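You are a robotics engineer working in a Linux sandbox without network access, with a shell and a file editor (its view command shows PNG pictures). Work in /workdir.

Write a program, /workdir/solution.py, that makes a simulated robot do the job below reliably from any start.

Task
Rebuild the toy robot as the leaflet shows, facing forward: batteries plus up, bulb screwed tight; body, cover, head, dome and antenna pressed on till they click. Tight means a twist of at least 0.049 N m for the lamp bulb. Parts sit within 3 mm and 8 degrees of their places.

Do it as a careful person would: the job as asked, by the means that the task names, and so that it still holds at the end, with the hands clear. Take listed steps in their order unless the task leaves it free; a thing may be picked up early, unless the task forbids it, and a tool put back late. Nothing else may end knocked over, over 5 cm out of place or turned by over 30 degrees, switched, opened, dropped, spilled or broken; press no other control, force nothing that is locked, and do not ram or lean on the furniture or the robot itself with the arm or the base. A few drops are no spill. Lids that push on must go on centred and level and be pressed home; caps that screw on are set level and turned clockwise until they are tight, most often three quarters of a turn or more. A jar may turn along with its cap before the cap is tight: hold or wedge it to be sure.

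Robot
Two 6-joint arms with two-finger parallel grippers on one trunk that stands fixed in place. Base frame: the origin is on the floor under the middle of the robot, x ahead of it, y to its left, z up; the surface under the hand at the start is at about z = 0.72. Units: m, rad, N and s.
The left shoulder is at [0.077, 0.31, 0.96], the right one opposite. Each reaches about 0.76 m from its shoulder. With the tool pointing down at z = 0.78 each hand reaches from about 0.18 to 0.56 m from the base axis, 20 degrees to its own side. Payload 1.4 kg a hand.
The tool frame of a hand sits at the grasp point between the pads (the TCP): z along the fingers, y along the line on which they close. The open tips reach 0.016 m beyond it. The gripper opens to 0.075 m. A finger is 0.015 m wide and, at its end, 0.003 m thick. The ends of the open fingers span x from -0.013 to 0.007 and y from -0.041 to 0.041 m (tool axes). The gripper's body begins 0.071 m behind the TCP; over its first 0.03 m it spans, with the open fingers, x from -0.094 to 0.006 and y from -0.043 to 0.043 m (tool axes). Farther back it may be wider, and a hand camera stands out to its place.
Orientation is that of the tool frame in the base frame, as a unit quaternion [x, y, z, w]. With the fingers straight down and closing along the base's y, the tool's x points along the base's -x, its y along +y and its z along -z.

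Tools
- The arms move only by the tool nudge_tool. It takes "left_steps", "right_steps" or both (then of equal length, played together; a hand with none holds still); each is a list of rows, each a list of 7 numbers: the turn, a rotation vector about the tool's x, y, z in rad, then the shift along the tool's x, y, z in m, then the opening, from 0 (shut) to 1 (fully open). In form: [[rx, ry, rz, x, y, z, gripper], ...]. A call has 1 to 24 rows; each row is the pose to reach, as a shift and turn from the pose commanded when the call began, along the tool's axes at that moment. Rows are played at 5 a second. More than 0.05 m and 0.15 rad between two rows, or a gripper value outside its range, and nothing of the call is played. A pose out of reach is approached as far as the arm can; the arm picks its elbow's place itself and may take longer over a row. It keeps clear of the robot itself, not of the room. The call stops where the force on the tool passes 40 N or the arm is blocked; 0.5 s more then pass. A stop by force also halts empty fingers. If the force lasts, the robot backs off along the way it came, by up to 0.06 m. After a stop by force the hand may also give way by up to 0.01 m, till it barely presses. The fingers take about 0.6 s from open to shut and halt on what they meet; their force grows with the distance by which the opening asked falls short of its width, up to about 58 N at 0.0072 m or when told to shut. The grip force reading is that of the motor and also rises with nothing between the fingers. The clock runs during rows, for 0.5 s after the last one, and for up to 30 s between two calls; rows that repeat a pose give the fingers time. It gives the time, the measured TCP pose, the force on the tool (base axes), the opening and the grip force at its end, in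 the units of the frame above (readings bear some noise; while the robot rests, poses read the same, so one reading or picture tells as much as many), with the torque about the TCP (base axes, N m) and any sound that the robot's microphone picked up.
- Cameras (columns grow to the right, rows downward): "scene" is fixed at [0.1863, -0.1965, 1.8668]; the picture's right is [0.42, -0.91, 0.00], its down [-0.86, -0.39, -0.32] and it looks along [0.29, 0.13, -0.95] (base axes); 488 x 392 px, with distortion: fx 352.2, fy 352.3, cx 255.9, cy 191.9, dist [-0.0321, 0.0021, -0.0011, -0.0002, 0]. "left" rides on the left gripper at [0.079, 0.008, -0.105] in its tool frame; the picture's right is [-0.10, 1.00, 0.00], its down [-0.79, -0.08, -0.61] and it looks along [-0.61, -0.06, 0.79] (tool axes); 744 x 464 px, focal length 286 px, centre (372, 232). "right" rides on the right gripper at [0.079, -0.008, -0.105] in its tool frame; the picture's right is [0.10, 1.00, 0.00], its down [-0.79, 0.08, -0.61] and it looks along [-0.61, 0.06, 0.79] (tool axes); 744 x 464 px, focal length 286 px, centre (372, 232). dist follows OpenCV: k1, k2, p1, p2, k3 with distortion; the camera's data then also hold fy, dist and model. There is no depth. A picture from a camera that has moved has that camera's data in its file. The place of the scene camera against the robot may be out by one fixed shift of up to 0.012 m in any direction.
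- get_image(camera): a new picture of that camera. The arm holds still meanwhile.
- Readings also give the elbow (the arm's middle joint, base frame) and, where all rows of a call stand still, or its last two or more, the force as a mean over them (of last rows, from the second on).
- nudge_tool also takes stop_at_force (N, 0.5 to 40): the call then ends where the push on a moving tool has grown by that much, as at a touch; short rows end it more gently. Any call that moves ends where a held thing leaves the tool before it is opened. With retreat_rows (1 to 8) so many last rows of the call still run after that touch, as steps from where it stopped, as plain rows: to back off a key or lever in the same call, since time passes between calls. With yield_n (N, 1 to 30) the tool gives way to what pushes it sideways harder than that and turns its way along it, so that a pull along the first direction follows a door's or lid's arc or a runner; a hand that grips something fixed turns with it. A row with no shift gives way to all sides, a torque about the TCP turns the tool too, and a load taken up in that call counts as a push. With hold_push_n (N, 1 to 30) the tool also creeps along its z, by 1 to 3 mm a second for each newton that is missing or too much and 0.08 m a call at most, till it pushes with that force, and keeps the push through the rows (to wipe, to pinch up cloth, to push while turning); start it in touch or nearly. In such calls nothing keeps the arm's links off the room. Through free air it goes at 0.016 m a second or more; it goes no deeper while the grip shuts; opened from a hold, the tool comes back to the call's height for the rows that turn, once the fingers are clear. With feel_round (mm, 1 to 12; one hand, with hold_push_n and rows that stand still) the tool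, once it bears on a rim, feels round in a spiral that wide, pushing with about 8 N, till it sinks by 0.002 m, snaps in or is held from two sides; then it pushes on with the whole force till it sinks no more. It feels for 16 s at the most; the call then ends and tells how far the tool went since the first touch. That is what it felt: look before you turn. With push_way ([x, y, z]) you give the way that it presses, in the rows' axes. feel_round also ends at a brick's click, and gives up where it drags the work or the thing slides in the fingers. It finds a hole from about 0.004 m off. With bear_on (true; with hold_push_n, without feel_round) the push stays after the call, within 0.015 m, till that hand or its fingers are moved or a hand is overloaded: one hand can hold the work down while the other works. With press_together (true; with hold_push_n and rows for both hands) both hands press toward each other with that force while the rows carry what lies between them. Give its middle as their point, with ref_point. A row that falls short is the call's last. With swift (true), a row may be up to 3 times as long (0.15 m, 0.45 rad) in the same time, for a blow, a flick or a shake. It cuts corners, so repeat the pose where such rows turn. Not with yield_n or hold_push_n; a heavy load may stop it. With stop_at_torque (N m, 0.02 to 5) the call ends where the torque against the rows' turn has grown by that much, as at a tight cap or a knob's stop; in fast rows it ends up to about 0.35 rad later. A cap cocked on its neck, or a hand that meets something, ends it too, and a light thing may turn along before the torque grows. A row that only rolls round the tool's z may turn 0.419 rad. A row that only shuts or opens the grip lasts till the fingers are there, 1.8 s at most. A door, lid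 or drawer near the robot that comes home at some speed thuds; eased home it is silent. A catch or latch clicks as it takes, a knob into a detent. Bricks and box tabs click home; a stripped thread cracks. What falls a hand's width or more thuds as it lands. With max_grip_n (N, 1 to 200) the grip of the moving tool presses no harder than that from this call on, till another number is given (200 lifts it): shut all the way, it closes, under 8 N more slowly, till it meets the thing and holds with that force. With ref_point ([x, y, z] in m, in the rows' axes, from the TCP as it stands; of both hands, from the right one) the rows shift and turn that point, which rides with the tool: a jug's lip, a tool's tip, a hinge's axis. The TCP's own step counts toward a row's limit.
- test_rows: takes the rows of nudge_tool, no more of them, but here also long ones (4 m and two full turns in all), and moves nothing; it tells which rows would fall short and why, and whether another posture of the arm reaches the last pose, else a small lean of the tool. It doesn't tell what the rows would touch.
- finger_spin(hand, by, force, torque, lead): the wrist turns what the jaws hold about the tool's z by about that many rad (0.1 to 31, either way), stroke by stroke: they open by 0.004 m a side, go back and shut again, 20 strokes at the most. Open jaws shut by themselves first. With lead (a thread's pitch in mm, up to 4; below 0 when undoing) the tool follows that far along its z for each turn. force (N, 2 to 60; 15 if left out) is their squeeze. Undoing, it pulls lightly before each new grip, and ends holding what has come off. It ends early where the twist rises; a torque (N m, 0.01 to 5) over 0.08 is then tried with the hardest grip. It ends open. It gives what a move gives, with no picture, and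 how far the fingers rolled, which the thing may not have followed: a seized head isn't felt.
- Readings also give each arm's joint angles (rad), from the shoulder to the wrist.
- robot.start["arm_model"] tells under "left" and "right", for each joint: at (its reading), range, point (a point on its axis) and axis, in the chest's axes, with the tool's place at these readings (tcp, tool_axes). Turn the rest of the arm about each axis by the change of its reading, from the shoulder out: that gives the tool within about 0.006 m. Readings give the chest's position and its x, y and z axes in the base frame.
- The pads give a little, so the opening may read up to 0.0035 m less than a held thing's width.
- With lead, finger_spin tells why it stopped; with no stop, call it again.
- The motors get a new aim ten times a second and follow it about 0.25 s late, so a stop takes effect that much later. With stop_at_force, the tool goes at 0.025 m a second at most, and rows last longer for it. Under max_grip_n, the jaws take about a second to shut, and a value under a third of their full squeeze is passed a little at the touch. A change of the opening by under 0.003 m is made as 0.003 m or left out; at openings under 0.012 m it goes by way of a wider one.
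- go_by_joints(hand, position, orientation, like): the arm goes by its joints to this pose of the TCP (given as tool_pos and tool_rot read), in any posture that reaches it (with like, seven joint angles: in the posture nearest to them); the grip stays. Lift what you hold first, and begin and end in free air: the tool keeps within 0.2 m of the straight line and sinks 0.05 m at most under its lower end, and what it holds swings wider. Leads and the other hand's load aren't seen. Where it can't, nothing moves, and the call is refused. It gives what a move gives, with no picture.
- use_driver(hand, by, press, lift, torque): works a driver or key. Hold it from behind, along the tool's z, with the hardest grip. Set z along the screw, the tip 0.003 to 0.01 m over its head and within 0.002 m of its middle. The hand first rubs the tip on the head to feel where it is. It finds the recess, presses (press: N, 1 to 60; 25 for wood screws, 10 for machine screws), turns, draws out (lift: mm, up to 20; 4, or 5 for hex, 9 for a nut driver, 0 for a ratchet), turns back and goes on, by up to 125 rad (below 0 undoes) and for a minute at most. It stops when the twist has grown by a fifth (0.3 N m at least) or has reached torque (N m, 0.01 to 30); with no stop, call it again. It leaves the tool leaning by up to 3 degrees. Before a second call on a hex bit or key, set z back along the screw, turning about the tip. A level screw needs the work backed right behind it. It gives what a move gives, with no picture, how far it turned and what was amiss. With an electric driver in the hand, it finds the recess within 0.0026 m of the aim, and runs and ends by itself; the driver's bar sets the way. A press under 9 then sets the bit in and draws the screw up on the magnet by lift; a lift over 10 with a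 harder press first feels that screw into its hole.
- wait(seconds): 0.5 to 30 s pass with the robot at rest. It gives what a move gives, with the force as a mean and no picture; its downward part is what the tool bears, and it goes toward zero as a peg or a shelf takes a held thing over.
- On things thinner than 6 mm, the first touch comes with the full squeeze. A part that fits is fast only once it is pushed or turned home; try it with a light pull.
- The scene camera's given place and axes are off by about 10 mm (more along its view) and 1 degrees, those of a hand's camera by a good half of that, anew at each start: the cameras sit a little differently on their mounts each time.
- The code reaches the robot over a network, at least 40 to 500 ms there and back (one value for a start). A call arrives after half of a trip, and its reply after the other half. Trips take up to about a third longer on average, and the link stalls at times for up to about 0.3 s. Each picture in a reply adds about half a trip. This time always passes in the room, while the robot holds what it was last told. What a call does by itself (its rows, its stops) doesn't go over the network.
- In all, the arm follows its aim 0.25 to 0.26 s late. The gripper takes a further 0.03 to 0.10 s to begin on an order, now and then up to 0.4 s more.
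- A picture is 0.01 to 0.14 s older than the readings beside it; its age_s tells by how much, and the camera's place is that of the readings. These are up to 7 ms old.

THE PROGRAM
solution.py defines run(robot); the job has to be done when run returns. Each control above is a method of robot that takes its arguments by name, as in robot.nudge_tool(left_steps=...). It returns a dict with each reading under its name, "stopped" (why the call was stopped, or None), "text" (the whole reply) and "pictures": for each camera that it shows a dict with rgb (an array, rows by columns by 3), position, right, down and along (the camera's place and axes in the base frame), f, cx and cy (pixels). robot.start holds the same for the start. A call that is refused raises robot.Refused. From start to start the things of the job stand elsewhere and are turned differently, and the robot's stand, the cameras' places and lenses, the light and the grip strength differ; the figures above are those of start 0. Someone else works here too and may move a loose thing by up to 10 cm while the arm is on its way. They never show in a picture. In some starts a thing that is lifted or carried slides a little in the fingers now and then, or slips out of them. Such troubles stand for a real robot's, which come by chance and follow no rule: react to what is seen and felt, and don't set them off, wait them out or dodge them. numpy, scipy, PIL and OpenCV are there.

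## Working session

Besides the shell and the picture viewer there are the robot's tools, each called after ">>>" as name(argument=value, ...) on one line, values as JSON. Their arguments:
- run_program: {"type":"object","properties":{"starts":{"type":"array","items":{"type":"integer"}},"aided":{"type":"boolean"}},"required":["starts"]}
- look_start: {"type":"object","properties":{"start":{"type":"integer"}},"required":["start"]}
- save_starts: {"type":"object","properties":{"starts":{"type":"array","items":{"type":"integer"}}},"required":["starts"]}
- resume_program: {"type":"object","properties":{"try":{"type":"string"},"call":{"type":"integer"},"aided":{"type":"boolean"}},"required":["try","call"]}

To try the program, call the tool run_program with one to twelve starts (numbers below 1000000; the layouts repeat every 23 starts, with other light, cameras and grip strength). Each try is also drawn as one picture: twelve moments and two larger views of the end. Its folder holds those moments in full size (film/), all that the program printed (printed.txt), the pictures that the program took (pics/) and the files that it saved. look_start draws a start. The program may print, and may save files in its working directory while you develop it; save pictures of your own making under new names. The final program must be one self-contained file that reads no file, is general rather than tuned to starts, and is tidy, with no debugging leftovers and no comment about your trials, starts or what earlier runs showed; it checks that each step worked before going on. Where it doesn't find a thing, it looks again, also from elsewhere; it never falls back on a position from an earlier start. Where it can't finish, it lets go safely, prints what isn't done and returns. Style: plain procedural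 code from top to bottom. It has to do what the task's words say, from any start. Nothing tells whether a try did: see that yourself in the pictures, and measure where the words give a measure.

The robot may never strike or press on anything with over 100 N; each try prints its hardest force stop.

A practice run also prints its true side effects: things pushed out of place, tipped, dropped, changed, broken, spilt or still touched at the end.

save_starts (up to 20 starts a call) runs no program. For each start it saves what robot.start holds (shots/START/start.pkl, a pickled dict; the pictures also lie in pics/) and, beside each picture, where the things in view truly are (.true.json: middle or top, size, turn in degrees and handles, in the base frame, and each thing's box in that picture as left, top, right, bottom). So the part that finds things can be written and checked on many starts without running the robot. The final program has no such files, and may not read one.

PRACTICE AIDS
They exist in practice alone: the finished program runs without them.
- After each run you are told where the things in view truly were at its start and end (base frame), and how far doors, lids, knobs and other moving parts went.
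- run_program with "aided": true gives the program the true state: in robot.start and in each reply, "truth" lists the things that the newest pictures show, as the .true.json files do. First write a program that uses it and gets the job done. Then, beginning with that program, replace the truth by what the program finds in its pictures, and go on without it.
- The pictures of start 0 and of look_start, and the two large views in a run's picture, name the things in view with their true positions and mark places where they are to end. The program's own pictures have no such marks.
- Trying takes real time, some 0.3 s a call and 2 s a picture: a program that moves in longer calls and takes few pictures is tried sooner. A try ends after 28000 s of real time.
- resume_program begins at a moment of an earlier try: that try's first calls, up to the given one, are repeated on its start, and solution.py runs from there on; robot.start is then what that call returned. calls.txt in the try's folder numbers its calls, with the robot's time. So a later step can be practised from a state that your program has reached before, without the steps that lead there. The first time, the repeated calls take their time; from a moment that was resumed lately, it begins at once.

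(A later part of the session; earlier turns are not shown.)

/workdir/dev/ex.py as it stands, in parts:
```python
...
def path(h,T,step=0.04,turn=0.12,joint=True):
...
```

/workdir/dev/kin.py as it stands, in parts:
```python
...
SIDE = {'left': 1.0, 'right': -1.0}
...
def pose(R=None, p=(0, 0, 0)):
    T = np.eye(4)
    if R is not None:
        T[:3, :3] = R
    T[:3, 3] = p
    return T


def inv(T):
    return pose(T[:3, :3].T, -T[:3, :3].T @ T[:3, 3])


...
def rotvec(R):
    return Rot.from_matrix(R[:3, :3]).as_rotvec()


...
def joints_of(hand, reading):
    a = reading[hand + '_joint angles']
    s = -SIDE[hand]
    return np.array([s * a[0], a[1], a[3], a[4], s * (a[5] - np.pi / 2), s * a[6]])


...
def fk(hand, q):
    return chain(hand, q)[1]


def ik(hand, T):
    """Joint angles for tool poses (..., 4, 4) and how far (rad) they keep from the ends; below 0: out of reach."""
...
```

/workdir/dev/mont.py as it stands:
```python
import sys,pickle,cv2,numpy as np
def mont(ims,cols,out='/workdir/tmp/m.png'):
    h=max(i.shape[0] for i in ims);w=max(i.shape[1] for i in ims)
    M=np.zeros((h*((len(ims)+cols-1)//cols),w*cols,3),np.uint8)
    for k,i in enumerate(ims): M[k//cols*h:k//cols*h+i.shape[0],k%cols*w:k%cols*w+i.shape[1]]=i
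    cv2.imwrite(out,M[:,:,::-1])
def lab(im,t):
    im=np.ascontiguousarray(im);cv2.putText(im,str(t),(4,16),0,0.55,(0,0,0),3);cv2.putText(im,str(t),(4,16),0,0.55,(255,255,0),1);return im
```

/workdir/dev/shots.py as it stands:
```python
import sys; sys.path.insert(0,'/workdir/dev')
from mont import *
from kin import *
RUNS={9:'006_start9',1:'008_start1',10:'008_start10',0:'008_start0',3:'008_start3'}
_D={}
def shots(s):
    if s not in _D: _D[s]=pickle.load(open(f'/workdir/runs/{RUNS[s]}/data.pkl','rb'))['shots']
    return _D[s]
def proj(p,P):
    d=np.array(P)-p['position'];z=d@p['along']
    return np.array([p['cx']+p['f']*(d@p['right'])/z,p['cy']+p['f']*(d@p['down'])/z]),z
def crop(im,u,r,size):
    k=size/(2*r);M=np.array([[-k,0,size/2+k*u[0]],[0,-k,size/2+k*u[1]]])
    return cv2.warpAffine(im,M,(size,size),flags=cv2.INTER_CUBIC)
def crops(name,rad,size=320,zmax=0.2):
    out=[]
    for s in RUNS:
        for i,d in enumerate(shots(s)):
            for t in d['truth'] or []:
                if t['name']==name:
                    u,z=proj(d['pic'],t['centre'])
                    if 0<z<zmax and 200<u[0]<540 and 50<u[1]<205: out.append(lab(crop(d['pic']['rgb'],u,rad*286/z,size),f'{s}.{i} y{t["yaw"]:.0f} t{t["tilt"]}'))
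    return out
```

```bash
cd /workdir && export OMP_NUM_THREADS=1 OPENBLAS_NUM_THREADS=1 && cat > tmp/t.py <<'E'
import sys; sys.path.insert(0,'/workdir/dev')
from shots import *
np.set_printoptions(precision=1,suppress=True,linewidth=190,formatter={'float':lambda x:'%6.1f'%x})
def meas(h,r): return pose(Rot.from_quat(r[h+'_tool_rot']).as_matrix(),r[h+'_tool_pos'])
L=[l for l in pickle.load(open(f'/workdir/runs/009_start{sys.argv[1]}/data.pkl','rb'))['log'] if 'tag' in l]
h=sys.argv[2]
q0=ik(h,L[0]['cmd'][h])[0]
for i,l in enumerate(L):
    if l['tag'] not in sys.argv[3].split(','): continue
    r=l['r'];M=meas(h,r);q=joints_of(h,r);qc=ik(h,l['cmd'][h])[0]
    if l['tag']=='loop':
        if i%2==0: print('%5.1f'%r['t'],'%4.0f'%((qc-q0)[1]*1e3),(q-q0)*1e3,(q-qc)*1e3)
    else: print(l['tag'][:5].ljust(5),'%5.1f'%r['t'],(M[:3,3]-l['cmd'][h][:3,3])*1e3,'%6.1f'%(M[2,3]*1e3),(q-qc)*1e3,np.array(r[h+'_ft_force']),r[h+'_wrist_torque'],r['stopped'] or '')
E
python tmp/t.py 9 left loop,still,wait,up,down,press,sync,saf,zero,up40,near,hold
```

```text
  9.2    0 [   4.2   16.9    6.4   -1.0   -0.2    9.1] [   4.2   16.9    6.4   -1.0   -0.2    9.1]
 10.9    8 [   7.2   16.9    6.4   -1.0    0.8    9.1] [   3.2    8.9   14.4   -9.0   -7.2    1.1]
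 12.5   16 [   7.2   16.9    5.4    2.0    6.8   11.1] [  -0.8    0.9   21.4  -14.0   -9.2   -4.9]
 14.2   24 [   9.2   16.9   -1.6    9.0   14.8   16.1] [  -2.8   -7.1   22.4  -15.0   -9.2   -7.9]
 16.1   32 [   9.2   16.9  -12.6   18.0   21.8   21.1] [  -6.8  -15.1   19.4  -14.0  -10.2  -10.9]
 17.7   40 [  11.2   19.9  -22.6   27.0   30.8   30.1] [  -8.8  -20.1   17.4  -13.0   -9.2   -9.9]
 19.3   40 [  11.2   19.9  -22.6   27.0   30.8   30.1] [  -8.8  -20.1   17.4  -13.0   -9.2   -9.9]
 21.1   32 [  11.2   19.9  -24.6   27.0   28.8   30.1] [  -4.8  -12.1    7.4   -5.0   -3.2   -1.9]
 22.7   24 [   9.2   19.9  -24.6   25.0   27.8   28.1] [  -2.8   -4.1   -0.6    1.0    3.8    4.1]
 24.3   16 [   9.2   19.9  -24.6   25.0   27.8   28.1] [   1.2    3.9   -8.6    9.0   11.8   12.1]
 25.9    8 [   7.2   17.9  -19.6   21.0   18.8   23.1] [   3.2    9.9  -11.6   13.0   10.8   15.1]
 27.5    0 [   6.2   17.9  -12.6   13.0    7.8   12.1] [   6.2   17.9  -12.6   13.0    7.8   12.1]
 29.1   -8 [   6.2   16.9   -5.6    8.0    6.8    5.1] [  10.2   24.9  -13.6   16.0   14.8   13.1]
 30.8  -16 [  -4.8    9.9    1.4   -1.0   -6.2   -4.9] [   3.2   25.9  -14.6   15.0    9.8   11.1]
 32.4  -24 [  -4.8    0.9   10.4  -13.0  -11.2  -13.9] [   7.2   24.9  -13.6   11.0   12.8   10.1]
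 34.0  -32 [  -6.8   -8.1   22.4  -24.0  -23.2  -22.9] [   9.2   23.9   -9.6    8.0    8.8    9.1]
 35.7  -40 [  -7.8  -15.1   31.4  -31.0  -28.2  -28.9] [  12.2   24.9   -8.6    9.0   11.8   11.1]
 37.3  -48 [ -14.8  -24.1   38.4  -40.0  -32.2  -37.9] [   9.2   23.9   -9.6    8.0   15.8   10.1]
 38.9  -48 [ -20.8  -25.1   38.4  -40.0  -44.2  -39.9] [   3.2   22.9   -9.6    8.0    3.8    8.1]
 40.5  -40 [ -20.8  -25.1   38.4  -40.0  -42.2  -39.9] [  -0.8   14.9   -1.6    0.0   -2.2    0.1]
 42.1  -32 [ -16.8  -25.1   38.4  -38.0  -40.2  -37.9] [  -0.8    6.9    6.4   -6.0   -8.2   -5.9]
 43.7  -24 [ -14.8  -25.1   38.4  -36.0  -33.2  -32.9] [  -2.8   -1.1   14.4  -12.0   -9.2   -8.9]
 45.3  -16 [ -13.8  -24.1   27.4  -26.0  -23.2  -23.9] [  -5.8   -8.1   11.4  -10.0   -7.2   -7.9]
 46.9   -8 [ -11.8  -24.1   27.4  -22.0  -23.2  -16.9] [  -7.8  -16.1   19.4  -14.0  -15.2   -8.9]
 48.5    0 [  -6.8  -22.1   15.4  -13.0  -13.2   -8.9] [  -6.8  -22.1   15.4  -13.0  -13.2   -8.9]
 50.2    8 [  -2.8  -15.1   13.4   -5.0   -2.2    0.1] [  -6.8  -23.1   21.4  -13.0  -10.2   -7.9]
 51.8   16 [   0.2   -8.1    5.4    2.0    6.8    9.1] [  -7.8  -24.1   21.4  -14.0   -9.2   -6.9]
still  53.4 [  -1.7   -0.2    2.8]  861.5 [  -7.8  -21.1   16.4   -9.0  -13.2  -10.9] [  -5.7    2.4   -0.8] [0.04, -0.09, 0.04] 
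still  54.2 [  -1.6   -0.2    2.8]  861.5 [  -7.8  -21.1   16.4   -9.0  -13.2  -10.9] [  -6.0    1.9    0.7] [0.05, -0.09, 0.03] 
still  55.0 [  -1.5   -0.2    2.8]  861.5 [  -7.8  -21.1   16.4   -9.0  -13.2  -10.9] [  -6.3    1.3    0.0] [0.03, -0.07, 0.05] 
still  55.8 [  -1.3   -0.2    2.7]  861.4 [  -7.8  -21.1   16.4   -9.0  -13.2  -10.9] [  -5.7    2.0   -0.2] [0.01, -0.09, 0.05] 
still  56.6 [  -1.2   -0.2    2.7]  861.4 [  -7.8  -21.1   14.4   -9.0  -13.2  -10.9] [  -5.7    1.6   -0.6] [-0.01, -0.09, 0.04] 
wait   58.2 [  -1.1   -0.2    2.8]  861.5 [  -7.8  -21.1   14.4   -9.0  -13.2  -10.9] [  -5.2    2.7   -0.4] [0.03, -0.1, 0.05] 
wait   59.8 [  -0.9   -0.2    2.8]  861.5 [  -7.8  -21.1   14.4   -9.0  -13.2  -10.9] [  -4.2    1.6    0.0] [0.0, -0.08, 0.08] 
wait   61.4 [  -0.8   -0.2    2.8]  861.5 [  -7.8  -21.1   14.4   -9.0  -12.2   -8.9] [  -4.6    1.7   -0.1] [0.03, -0.06, 0.05] 
up     62.4 [  -0.2   -0.4   -8.8]  881.2 [   1.2   25.9    4.5  -14.9    8.8   11.1] [   0.7    0.3   -3.3] [-0.05, -0.01, -0.08] 
down   64.4 [   2.0   -2.6    8.0]  868.0 [  -0.8  -14.1  -16.6   17.0    8.8    8.1] [  -0.8    0.6    2.1] [-0.05, 0.08, -0.06] 
up     65.4 [   1.3   -0.6   -8.4]  881.6 [   4.2   25.9    1.5  -15.9    8.8    8.1] [  -0.8   -0.3   -2.0] [-0.02, 0.01, 0.0] 
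down   67.4 [   1.6   -1.4    5.9]  865.9 [   2.2  -13.1   -7.6    8.0    8.8    8.1] [  -0.4    0.2    1.9] [0.0, 0.06, -0.05] 
up     68.4 [  -3.0    1.5  -10.6]  879.4 [   2.2   18.9   24.5  -22.9    8.8    8.1] [   0.3   -0.2   -3.6] [-0.12, -0.03, 0.0] 
down   70.4 [   1.7   -2.0    8.8]  868.8 [   1.2  -20.1  -11.6   13.0    8.8    8.1] [  -0.1   -0.4    3.0] [0.01, 0.04, -0.04] 
up     71.4 [  -1.4   -0.7   -8.0]  882.0 [   1.2   18.9   11.5  -17.9    8.8    8.1] [   0.1    0.7   -2.7] [-0.03, -0.1, -0.06] 
down   73.4 [   1.5   -2.2    8.5]  868.5 [   1.2  -20.1  -11.6   13.0    8.8    6.1] [  -0.3    1.1    2.2] [0.02, 0.08, 0.01] 
up     74.4 [  -0.1   -0.6   -8.2]  881.8 [   2.2   18.9    8.5  -19.9    8.8    6.1] [  -0.6   -0.7   -1.8] [-0.12, -0.06, -0.04] 
down   76.4 [   1.9   -1.6    9.5]  869.5 [   1.2  -20.1  -14.6   18.0    8.8    6.1] [  -0.8    0.8    2.2] [0.0, 0.06, -0.05] 
up     77.5 [  -1.5    0.4   -8.3]  881.7 [   2.2   18.9   11.5  -14.9    8.8    6.1] [   0.8   -0.2   -3.2] [-0.08, -0.04, -0.01] 
down   79.5 [   2.8   -2.3    8.9]  868.9 [   1.2  -14.1  -19.6   17.0    8.8    6.1] [  -0.6    0.0    1.9] [0.01, 0.04, 0.0] 
up     80.5 [  -0.6   -0.8   -9.2]  880.8 [   1.2   23.9    8.5  -17.9    8.8    6.1] [   0.3   -0.6   -2.9] [-0.08, -0.03, -0.02] 
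down   82.5 [   1.7   -1.8    8.1]  868.1 [   1.2  -14.1  -14.6   17.0    8.8    6.1] [   0.2   -1.1    2.6] [-0.02, 0.06, 0.02] 
up     83.5 [  -3.6    0.6   -9.8]  880.2 [  -0.8   16.9   20.5  -19.9    8.8    6.1] [  -0.2   -0.3   -3.3] [-0.05, -0.05, -0.04] 
down   85.5 [   0.5   -2.0    8.2]  868.2 [  -0.8  -21.1   -7.6   13.0    8.8    4.1] [   0.1    0.9    2.4] [0.01, 0.08, -0.06] 
press  90.3 [   4.7   -2.7    7.7]  762.7 [   4.2  -15.5  -16.4   18.3    8.8    6.2] [   0.4    1.0    2.5] [-0.02, 0.1, -0.02] 
press  91.5 [   4.9   -2.6    7.5]  757.5 [   4.2  -17.4  -14.9   16.7    8.8    6.2] [   0.0   -0.2    3.1] [0.0, 0.09, -0.06] 
press  92.7 [   5.1   -2.9    7.4]  752.4 [   4.2  -15.5  -15.0   16.9    8.8    6.2] [   0.4    0.3    2.4] [-0.03, 0.04, -0.05] 
press  93.9 [   5.6   -2.9    8.0]  748.0 [   4.2  -17.8  -15.8   19.0    8.8    6.2] [   0.0    0.0    1.5] [0.02, 0.09, -0.04] 
press  95.1 [   4.6   -2.8    6.9]  741.9 [   2.2  -17.3  -13.1   13.9    8.8    6.2] [   0.2   -0.1    2.8] [0.02, 0.07, -0.04] 
press  96.3 [   4.7   -2.9    6.3]  736.3 [   2.2  -14.1  -12.1   14.6    8.8    6.2] [   0.6    0.4    2.7] [0.0, 0.1, -0.04] 
press  97.5 [   5.0   -3.0   10.3]  735.3 [   2.2  -27.0  -11.7   23.1    6.8    6.2] [   0.1   -0.1    6.7] [0.03, 0.11, -0.01] 
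press  98.7 [   5.0   -3.0   15.0]  735.0 [   2.2  -41.1  -11.9   36.5    6.8    6.2] [  -1.7    2.0    9.7] [0.0, 0.05, -0.03] 
press  99.9 [   4.9   -3.2   19.8]  734.8 [   2.2  -56.4  -11.8   51.6    6.8    4.2] [  -2.9    2.7   13.2] [-0.03, 0.04, -0.01] 
press 101.1 [   5.0   -3.1   24.5]  734.5 [   2.2  -67.9  -16.2   70.5    6.8    6.2] [  -2.7    2.8   16.6] [-0.01, 0.03, -0.04] 
press 102.3 [   5.2   -3.4   29.1]  734.1 [   2.2  -78.5  -20.3   91.2    6.8    4.2] [  -3.6    4.0   19.9] [0.03, 0.02, -0.02] 
press 103.5 [   5.3   -3.2   33.9]  733.9 [   2.2  -90.3  -24.0  111.7    6.8    6.2] [  -2.5    2.1   22.3] [0.04, -0.03, -0.02] 
press 104.7 [   5.2   -3.3   38.4]  733.4 [   2.2 -101.3  -29.3  133.0    6.8    6.2] [  -4.5    2.9   27.7] [-0.07, -0.26, -0.03] 
press 105.9 [   5.4   -3.1   29.0]  734.0 [   2.2  -71.5  -32.3  105.2    6.8    6.2] [   0.7   -0.2   20.4] [0.0, -0.15, -0.03] 
press 107.2 [   5.5   -3.2   19.5]  734.5 [   2.2  -45.4  -30.8   72.6    6.8    6.2] [   1.8   -1.2   13.6] [0.01, -0.01, 0.0] 
press 108.4 [   5.3   -2.8   10.4]  735.4 [   2.2  -20.0  -23.7   37.1    6.8    6.2] [   3.8   -1.0    7.2] [0.05, 0.09, -0.01] 
press 109.6 [   5.1   -2.9    1.0]  736.0 [   2.2    7.7  -20.1    6.9    6.8    6.2] [   5.5   -2.0   -0.3] [0.03, 0.08, -0.02] 
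press 110.8 [   0.9   -0.7   -5.7]  739.3 [   2.2   25.5  -14.0   -2.1    6.8    6.2] [   3.7   -1.3   -3.6] [-0.09, -0.03, -0.01] 
press 112.0 [   0.5   -0.7   -4.9]  750.1 [   2.2   20.5   -9.4   -4.7    6.8    6.2] [   3.8   -0.3   -2.4] [-0.07, -0.04, -0.07] 
sync  112.8 [   0.3   -0.2   -7.0]  753.0 [   2.2   26.2   -6.5  -11.2    6.8    6.2] [   3.6   -1.3   -3.8] [-0.05, -0.01, 0.01] 
sync  113.6 [   0.0    0.0   -6.8]  753.2 [   2.2   26.2   -6.5   -9.2    6.8    6.2] [   3.6   -1.6   -2.2] [-0.04, -0.01, 0.01] 
saf   116.1 [   3.7   -2.0   35.7]  735.7 [   2.2 -106.3   -9.0  102.7    6.8    6.2] [  -0.8   -0.2    0.7] [0.05, -0.1, -0.02] stopped in row 3 (left hand): the force on the tool changed by as much as was asked; the commanded pose now lies on the row's line, as far along as the tool got
zero  117.1 [   3.7   -2.0   35.7]  735.7 [   2.2 -106.3   -9.0  102.7    6.8    6.2] [  -0.2    0.2   -0.1] [-0.02, -0.02, -0.02] 
up40  118.3 [   3.0   -0.9   31.4]  771.4 [   6.2  -78.8  -29.8  107.0    6.8    6.2] [   0.9   -1.0   -1.7] [-0.08, -0.08, 0.0] 
sync  119.1 [   3.0   -1.9    7.8]  767.8 [   2.2  -19.8   -9.5   16.8    6.8    6.2] [  -1.0    0.5    2.3] [0.01, 0.08, -0.06] 
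near  120.1 [   2.8   -1.8    5.7]  750.7 [   2.2  -14.5   -8.0   13.9    6.8    6.2] [  -0.3    0.9    3.0] [-0.01, 0.06, 0.0] 
hold  124.7 [   3.0   -2.1  -11.1]  733.9 [   2.2   43.5  -19.0  -21.1    4.8    4.2] [  -4.3    1.8   22.2] [-0.08, -0.16, 0.0] 
zero  125.7 [   3.0   -2.1  -11.1]  733.9 [   2.2   43.5  -21.0  -21.1    4.8    4.2] [  -3.7    2.1   21.9] [-0.09, -0.16, -0.01] 
up40  126.9 [   1.5   -0.9  -48.8]  736.2 [   2.2  135.8   22.6 -160.0    4.8    6.2] [   4.3   -2.0   -2.3] [-0.05, 0.01, -0.03] 
sync  127.7 [  -1.4    0.7   -7.2]  752.8 [   2.2   22.2    4.5  -18.2    4.8    6.2] [   1.4    0.6   -2.6] [-0.06, -0.03, -0.03] 
sync  128.5 [  -4.4    2.6   -8.6]  753.4 [   2.2   25.6    5.7   -8.9    4.8    6.2] [   1.2    0.4   -3.3] [-0.07, -0.04, -0.03] 
sync  129.5 [  13.1   -6.9   -1.0]  859.0 [   4.2   -2.0   -4.0  -55.6    4.8    8.2] [   0.4    1.1   -0.6] [-0.07, -0.05, -0.04] 
```

```bash
cd /workdir && export OMP_NUM_THREADS=1 OPENBLAS_NUM_THREADS=1 && cat > tmp/t2.py <<'E'
import sys; sys.path.insert(0,'/workdir/dev')
from shots import *
def meas(h,r): return pose(Rot.from_quat(r[h+'_tool_rot']).as_matrix(),r[h+'_tool_pos'])
def jac(h,q):
    T=fk(h,q);J=np.zeros((6,6))
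    for i in range(6):
        U=fk(h,q+np.eye(6)[i]*1e-5);J[:3,i]=(U[:3,3]-T[:3,3])/1e-5;J[3:,i]=rotvec(U@inv(T))/1e-5
    return J
ims=[]
for s in (9,0):
  L=[l for l in pickle.load(open(f'/workdir/runs/009_start{s}/data.pkl','rb'))['log'] if l.get('tag')=='loop']
  for h in SIDE:
    q0=ik(h,L[0]['cmd'][h])[0]
    Q=[];C=[];D=[]
    for l in L:
        r=l['r'];q=joints_of(h,r);M=meas(h,r);T=fk(h,q);J=jac(h,q)
        e=np.r_[M[:3,3]-T[:3,3],rotvec(M@inv(T))];D.append(e)
        A=np.vstack([J[:3]/0.00005,J[3:]/0.0007,np.eye(6)/0.0007]);b=np.r_[e[:3]/0.00005,e[3:]/0.0007,np.zeros(6)]
        Q.append(q+np.linalg.lstsq(A,b,rcond=None)[0]-q0);C.append(ik(h,l['cmd'][h])[0]-q0)
    Q=np.array(Q)*1e3;C=np.array(C)*1e3
    print(s,h,np.std(D,0)*1e3,np.mean(D,0)*1e3)
    for j in range(6):
        im=np.full((320,320,3),255,np.uint8);k=2.8
        cv2.line(im,(0,320),(320,0),(200,200,200))
        P=np.c_[160+k*C[:,j],160-k*Q[:,j]].astype(np.int32)
        cv2.polylines(im,[P],False,(0,0,255),1,cv2.LINE_AA)
        for p in P: cv2.circle(im,tuple(p.tolist()),2,(255,0,0),-1)
        ims.append(lab(im,f'{s}{h[0]} j{j+1}'))
mont(ims,6)
E
python tmp/t2.py; python tmp/t.py 0 right down,press | cut -c1-150
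```

```text
9 left [0.26164286 0.2291919  0.16463512 0.9567905  1.17226285 0.88561319] [-0.00381418  0.06250385  0.06188711 -0.13614504 -0.19257729  0.08435288]
9 right [0.22728693 0.27412602 0.18920896 1.05397119 1.17730237 1.19197216] [-0.02434638 -0.03549887  0.01910064 -0.05763678 -0.14058626 -0.30283345]
0 left [0.20714161 0.25528602 0.1938701  1.0776015  0.94690406 1.17535937] [-0.01132733  0.04482508 -0.01153503  0.0200036   0.0159596  -0.01763058]
0 right [0.2792827  0.2377242  0.23175552 0.94183422 1.29954097 1.30141177] [ 0.04478865 -0.0249659   0.0377636  -0.0796164   0.13104624 -0.32039546]
down   82.8 [   1.1   -0.4    5.6]  865.6 [   0.8  -16.1   -2.6    6.0    9.2    5.9] [   0.6    0.4    1.5] [-0.03, 0.03, -0.05] 
down   86.3 [   1.4   -0.3    6.0]  866.0 [   0.8  -18.1   -4.6    8.0    9.2    5.9] [   0.0    0.3    1.8] [-0.03, 0.01, -0.04] 
down   89.8 [   1.8    0.6    5.5]  865.5 [   2.8  -18.1   -2.6    3.0    9.2    5.9] [  -0.3    0.1    2.2] [-0.05, 0.0, 0.01] 
down   93.4 [   2.6    1.4    6.8]  866.8 [   2.8  -18.1   -7.6    6.0    9.2    5.9] [   0.0   -0.1    1.9] [-0.05, 0.06, -0.01] 
down   96.9 [   1.8    0.7    7.2]  867.2 [   2.8  -18.1   -7.6   10.0    7.2    5.9] [   0.0   -0.6    2.5] [-0.14, 0.06, -0.05] 
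down  100.5 [   1.7    0.6    6.6]  866.6 [   2.8  -18.1   -5.6    8.0    7.2    5.9] [  -0.1    0.0    1.9] [-0.05, 0.03, 0.0] 
down  104.0 [   2.1    0.6    7.3]  867.3 [   0.8  -18.1   -7.6   10.0    7.2    5.9] [   0.7    0.5    1.6] [-0.05, 0.04, 0.01] 
down  107.5 [   2.4    0.3    7.1]  867.1 [   0.8  -18.1   -7.6    8.0    7.2    4.9] [   0.5    0.4    2.6] [-0.06, 0.02, -0.03] 
press 113.2 [   6.5   -0.2    8.1]  763.1 [  -6.2  -21.5  -10.4   12.3    7.2   -6.2] [   0.5   -1.2    3.0] [-0.04, 0.02, 0.02] 
press 114.6 [   6.3   -0.1    9.0]  759.0 [  -6.2  -24.4   -7.9   14.7    7.2   -6.2] [   0.5   -0.2    2.2] [-0.06, 0.04, 0.02] 
press 116.1 [   5.8   -0.3    8.6]  753.6 [  -6.2  -24.5   -7.0   13.9    7.2   -4.2] [  -0.7   -1.4    3.0] [-0.05, 0.05, 0.0] 
press 117.5 [   6.0   -0.1    9.0]  749.0 [  -6.2  -24.8   -8.8   16.0    7.2   -4.2] [  -0.3   -0.3    2.2] [-0.08, 0.04, 0.03] 
press 119.0 [   6.0    0.0    8.5]  743.5 [  -4.2  -23.3   -6.1   12.9    7.2   -4.2] [   0.1   -0.1    2.4] [-0.06, 0.04, 0.02] 
press 120.5 [   6.0   -0.1    7.9]  737.9 [  -4.2  -23.1   -5.1    9.6    7.2   -4.2] [   0.0   -0.3    2.8] [-0.08, 0.03, 0.03] 
press 122.0 [   6.1    0.3   10.2]  735.2 [  -4.2  -31.0   -5.7   18.1    7.2   -4.2] [  -0.9   -1.9    6.6] [0.05, -0.08, -0.01] 
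press 123.4 [   6.2    0.2   14.6]  734.6 [  -4.2  -44.1   -5.9   31.5    7.2   -4.2] [  -2.2   -2.8    9.4] [0.06, -0.08, 0.05] 
press 124.9 [   6.2    0.2   19.2]  734.2 [  -4.2  -57.4   -5.8   44.6    7.2   -4.2] [  -2.8   -3.5   13.8] [0.04, -0.07, -0.04] 
press 126.4 [   6.2    0.3   23.7]  733.7 [  -4.2  -69.9   -9.2   63.5    7.2   -4.2] [  -3.5   -3.3   17.1] [0.02, -0.08, -0.02] 
press 127.9 [   6.3    0.3   28.3]  733.3 [  -4.2  -80.5  -15.3   85.2    9.2   -4.2] [  -3.3   -2.8   20.1] [-0.02, -0.08, -0.04] 
press 129.3 [   6.3    0.4   32.8]  732.8 [  -4.2  -90.3  -21.0  105.7    9.2   -4.2] [  -2.6   -3.0   22.1] [-0.01, -0.1, -0.02] 
press 130.8 [   6.4    0.4   37.3]  732.3 [  -4.2  -99.3  -26.3  127.0    9.2   -4.2] [  -2.5   -2.2   27.2] [0.03, -0.05, -0.04] 
press 132.3 [   6.5    0.4   28.2]  733.2 [  -4.2  -71.5  -31.3  102.2    9.2   -4.2] [  -0.6   -2.1   19.6] [-0.01, -0.06, -0.02] 
press 133.7 [   6.4    0.5   19.1]  734.1 [  -4.2  -45.4  -26.8   68.6    9.2   -4.2] [   3.9    1.8   13.8] [-0.06, 0.03, 0.01] 
press 135.2 [   6.3    0.3    9.9]  734.9 [  -4.2  -19.0  -23.7   37.1    7.2   -4.2] [   3.5    1.4    8.1] [-0.03, 0.02, -0.02] 
press 136.7 [   6.2    0.1    0.9]  735.9 [  -6.2    3.7  -18.1    3.9    7.2   -6.2] [   3.7    1.6    2.3] [-0.02, 0.07, 0.02] 
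press 138.2 [   1.1   -2.8   -7.7]  737.3 [  -4.2   27.5   -5.0  -12.1    7.2   -4.2] [   3.5    2.6   -4.0] [-0.03, -0.07, 0.02] 
press 139.6 [   1.1   -2.7   -6.5]  748.5 [  -4.2   20.5   -2.4  -13.7    7.2   -6.2] [   4.6    1.3   -3.4] [-0.01, -0.05, 0.02] 
```

View /workdir/tmp/m.png

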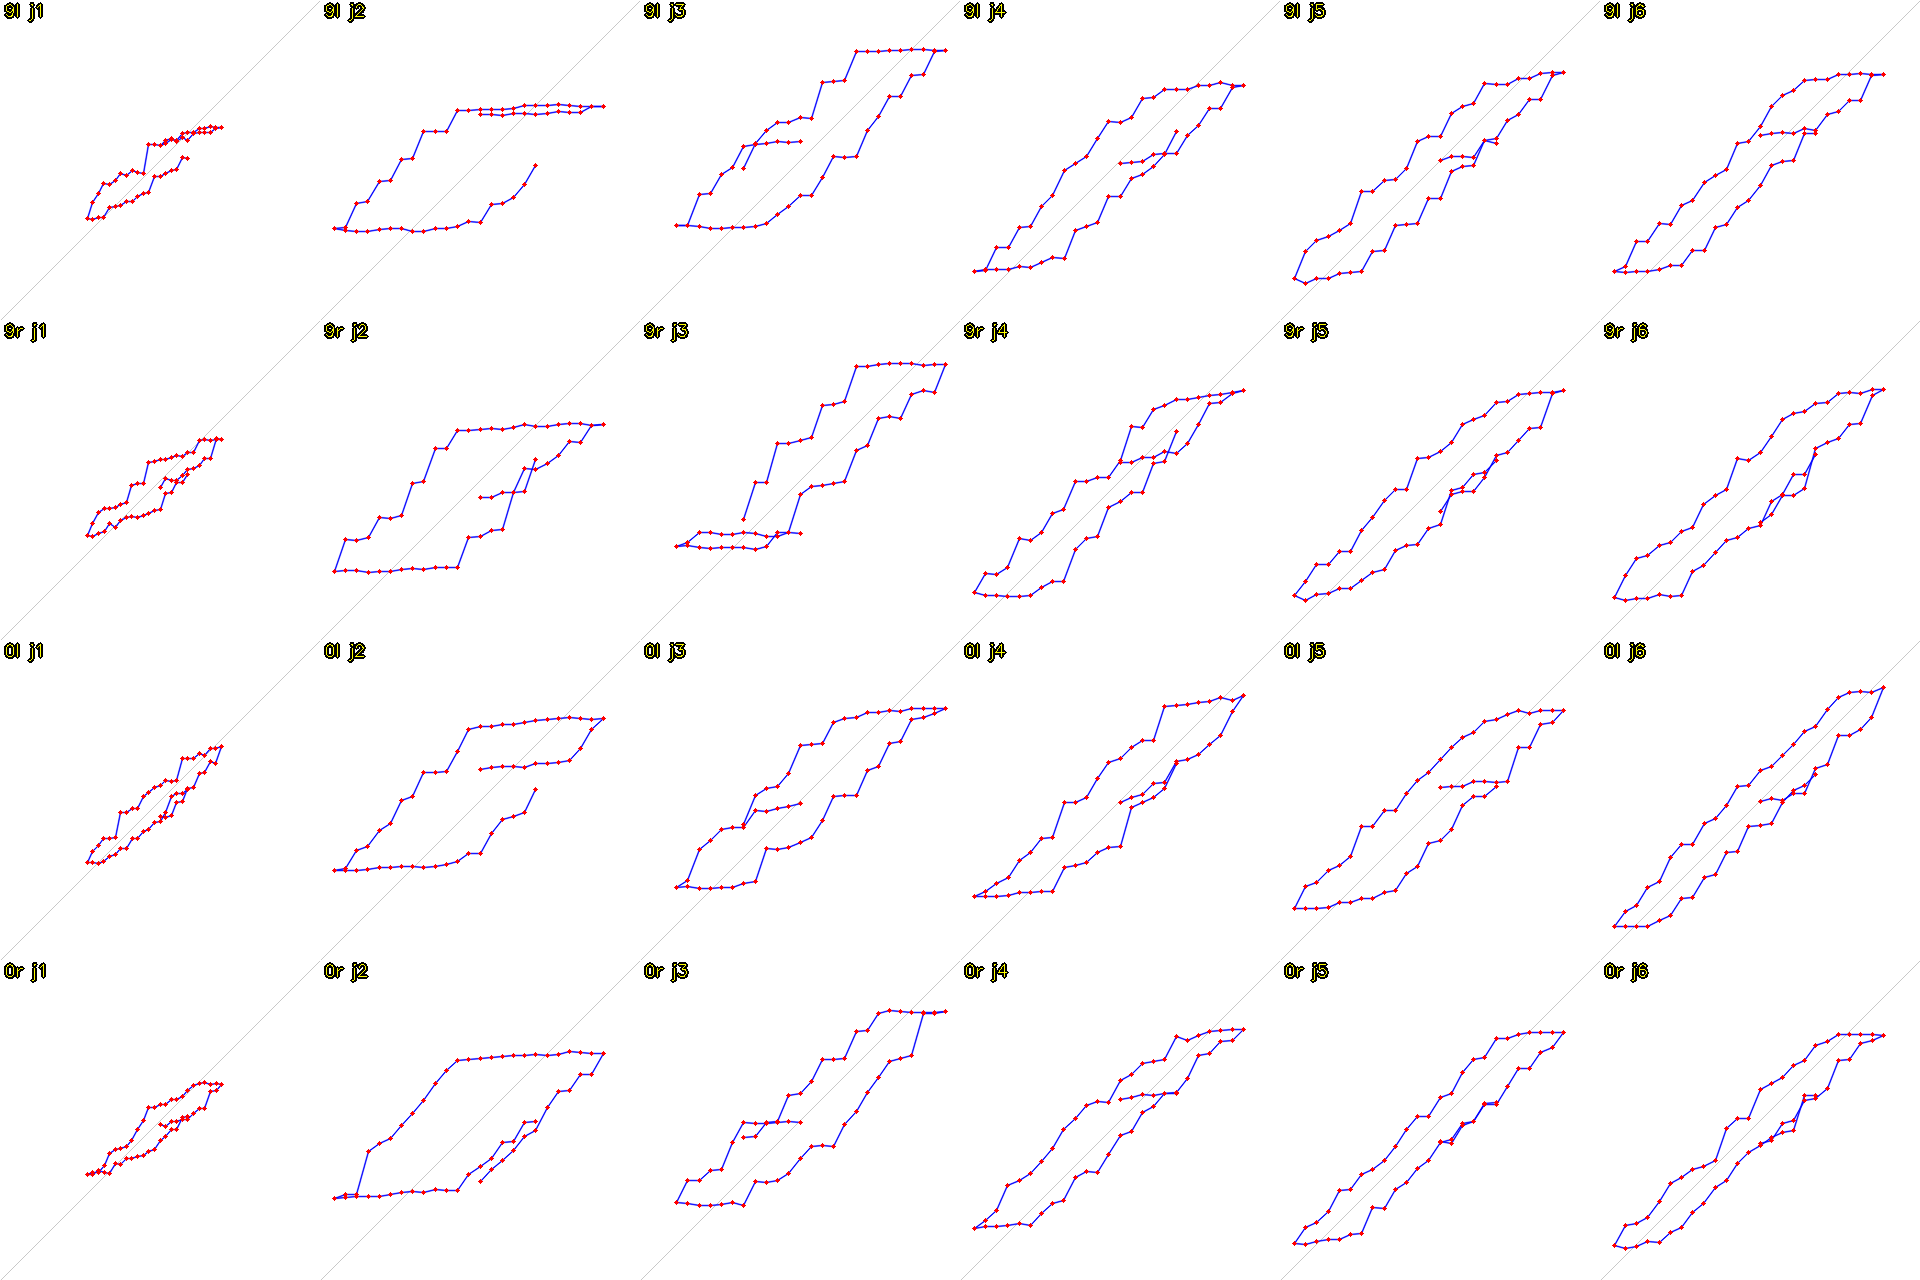

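```bash
cd /workdir
export OMP_NUM_THREADS=1 OPENBLAS_NUM_THREADS=1 && cat > tmp/t3.py <<'E'
import sys; sys.path.insert(0,'/workdir/dev')
from shots import *
S=pickle.load(open(f'/workdir/runs/009_start9/data.pkl','rb'))['shots']
g=lambda im:(255*(im/255.)**0.55).astype(np.uint8)
ims=[lab(cv2.resize(g(d['pic']['rgb'])[::-1,::-1][130:440,220:540],None,fx=1.5,fy=1.5,interpolation=cv2.INTER_CUBIC),i) for i,d in enumerate(S) if d['tag']=='other' and d['cam']=='left']
ims+=[lab(cv2.resize(g(d['pic']['rgb'])[::-1,::-1][0:320,80:660],(480,265),interpolation=cv2.INTER_AREA),i) for i,d in enumerate(S) if d['tag']=='fingers'][::2]
mont(ims,4)
E
python tmp/t3.py
```

```text
(no output)
```

View /workdir/tmp/m.png

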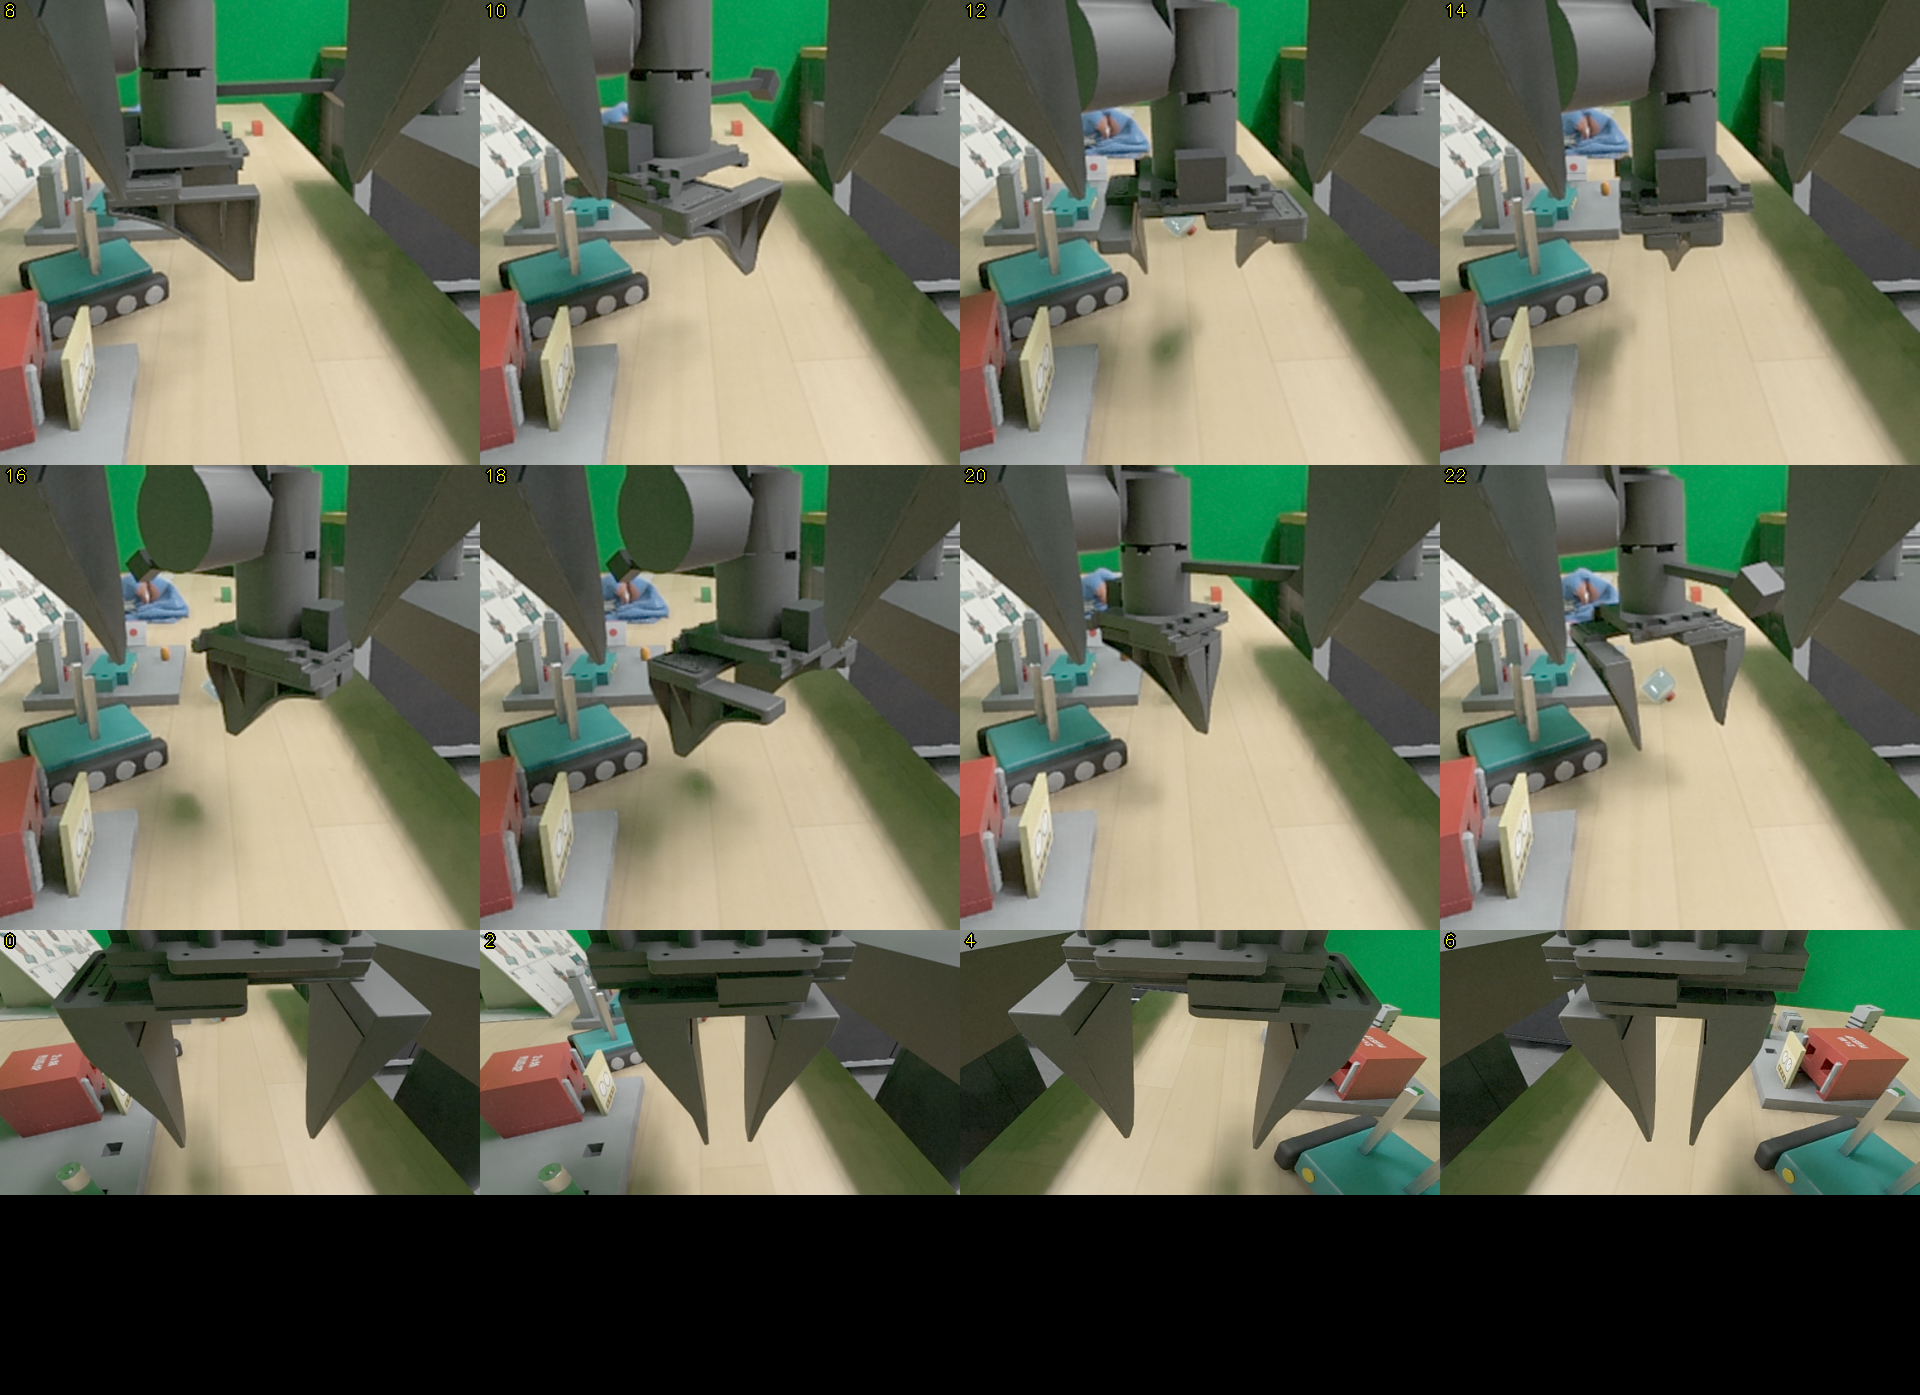

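```bash
cd /workdir && export OMP_NUM_THREADS=1 OPENBLAS_NUM_THREADS=1 && cat > tmp/t3.py <<'E'
import sys; sys.path.insert(0,'/workdir/dev')
from shots import *
S=pickle.load(open(f'/workdir/runs/009_start9/data.pkl','rb'))['shots']
g=lambda im:(255*np.clip(im/200.,0,1)**0.5).astype(np.uint8)
ims=[]
for i in (0,2):
    k=3;x0,y0=80,170
    im=cv2.resize(g(S[i]['pic']['rgb'])[y0:,x0:700],None,fx=k,fy=k,interpolation=cv2.INTER_CUBIC)
    for x in range(100,700,20):
        for y in range(180,464,20): cv2.drawMarker(im,(int((x-x0+.5)*k),int((y-y0+.5)*k)),(255,0,0),0,5)
        cv2.putText(im,str(x),(int((x-x0+.5)*k)-14,12),0,0.45,(0,0,255),1)
    for y in range(180,464,20): cv2.putText(im,str(y),(0,int((y-y0+.5)*k)+4),0,0.45,(0,0,255),1)
    ims.append(im);print(S[i]['r']['left_gripper_width'])
mont(ims,1)
E
python tmp/t3.py
```

```text
0.0749
0.0229
```

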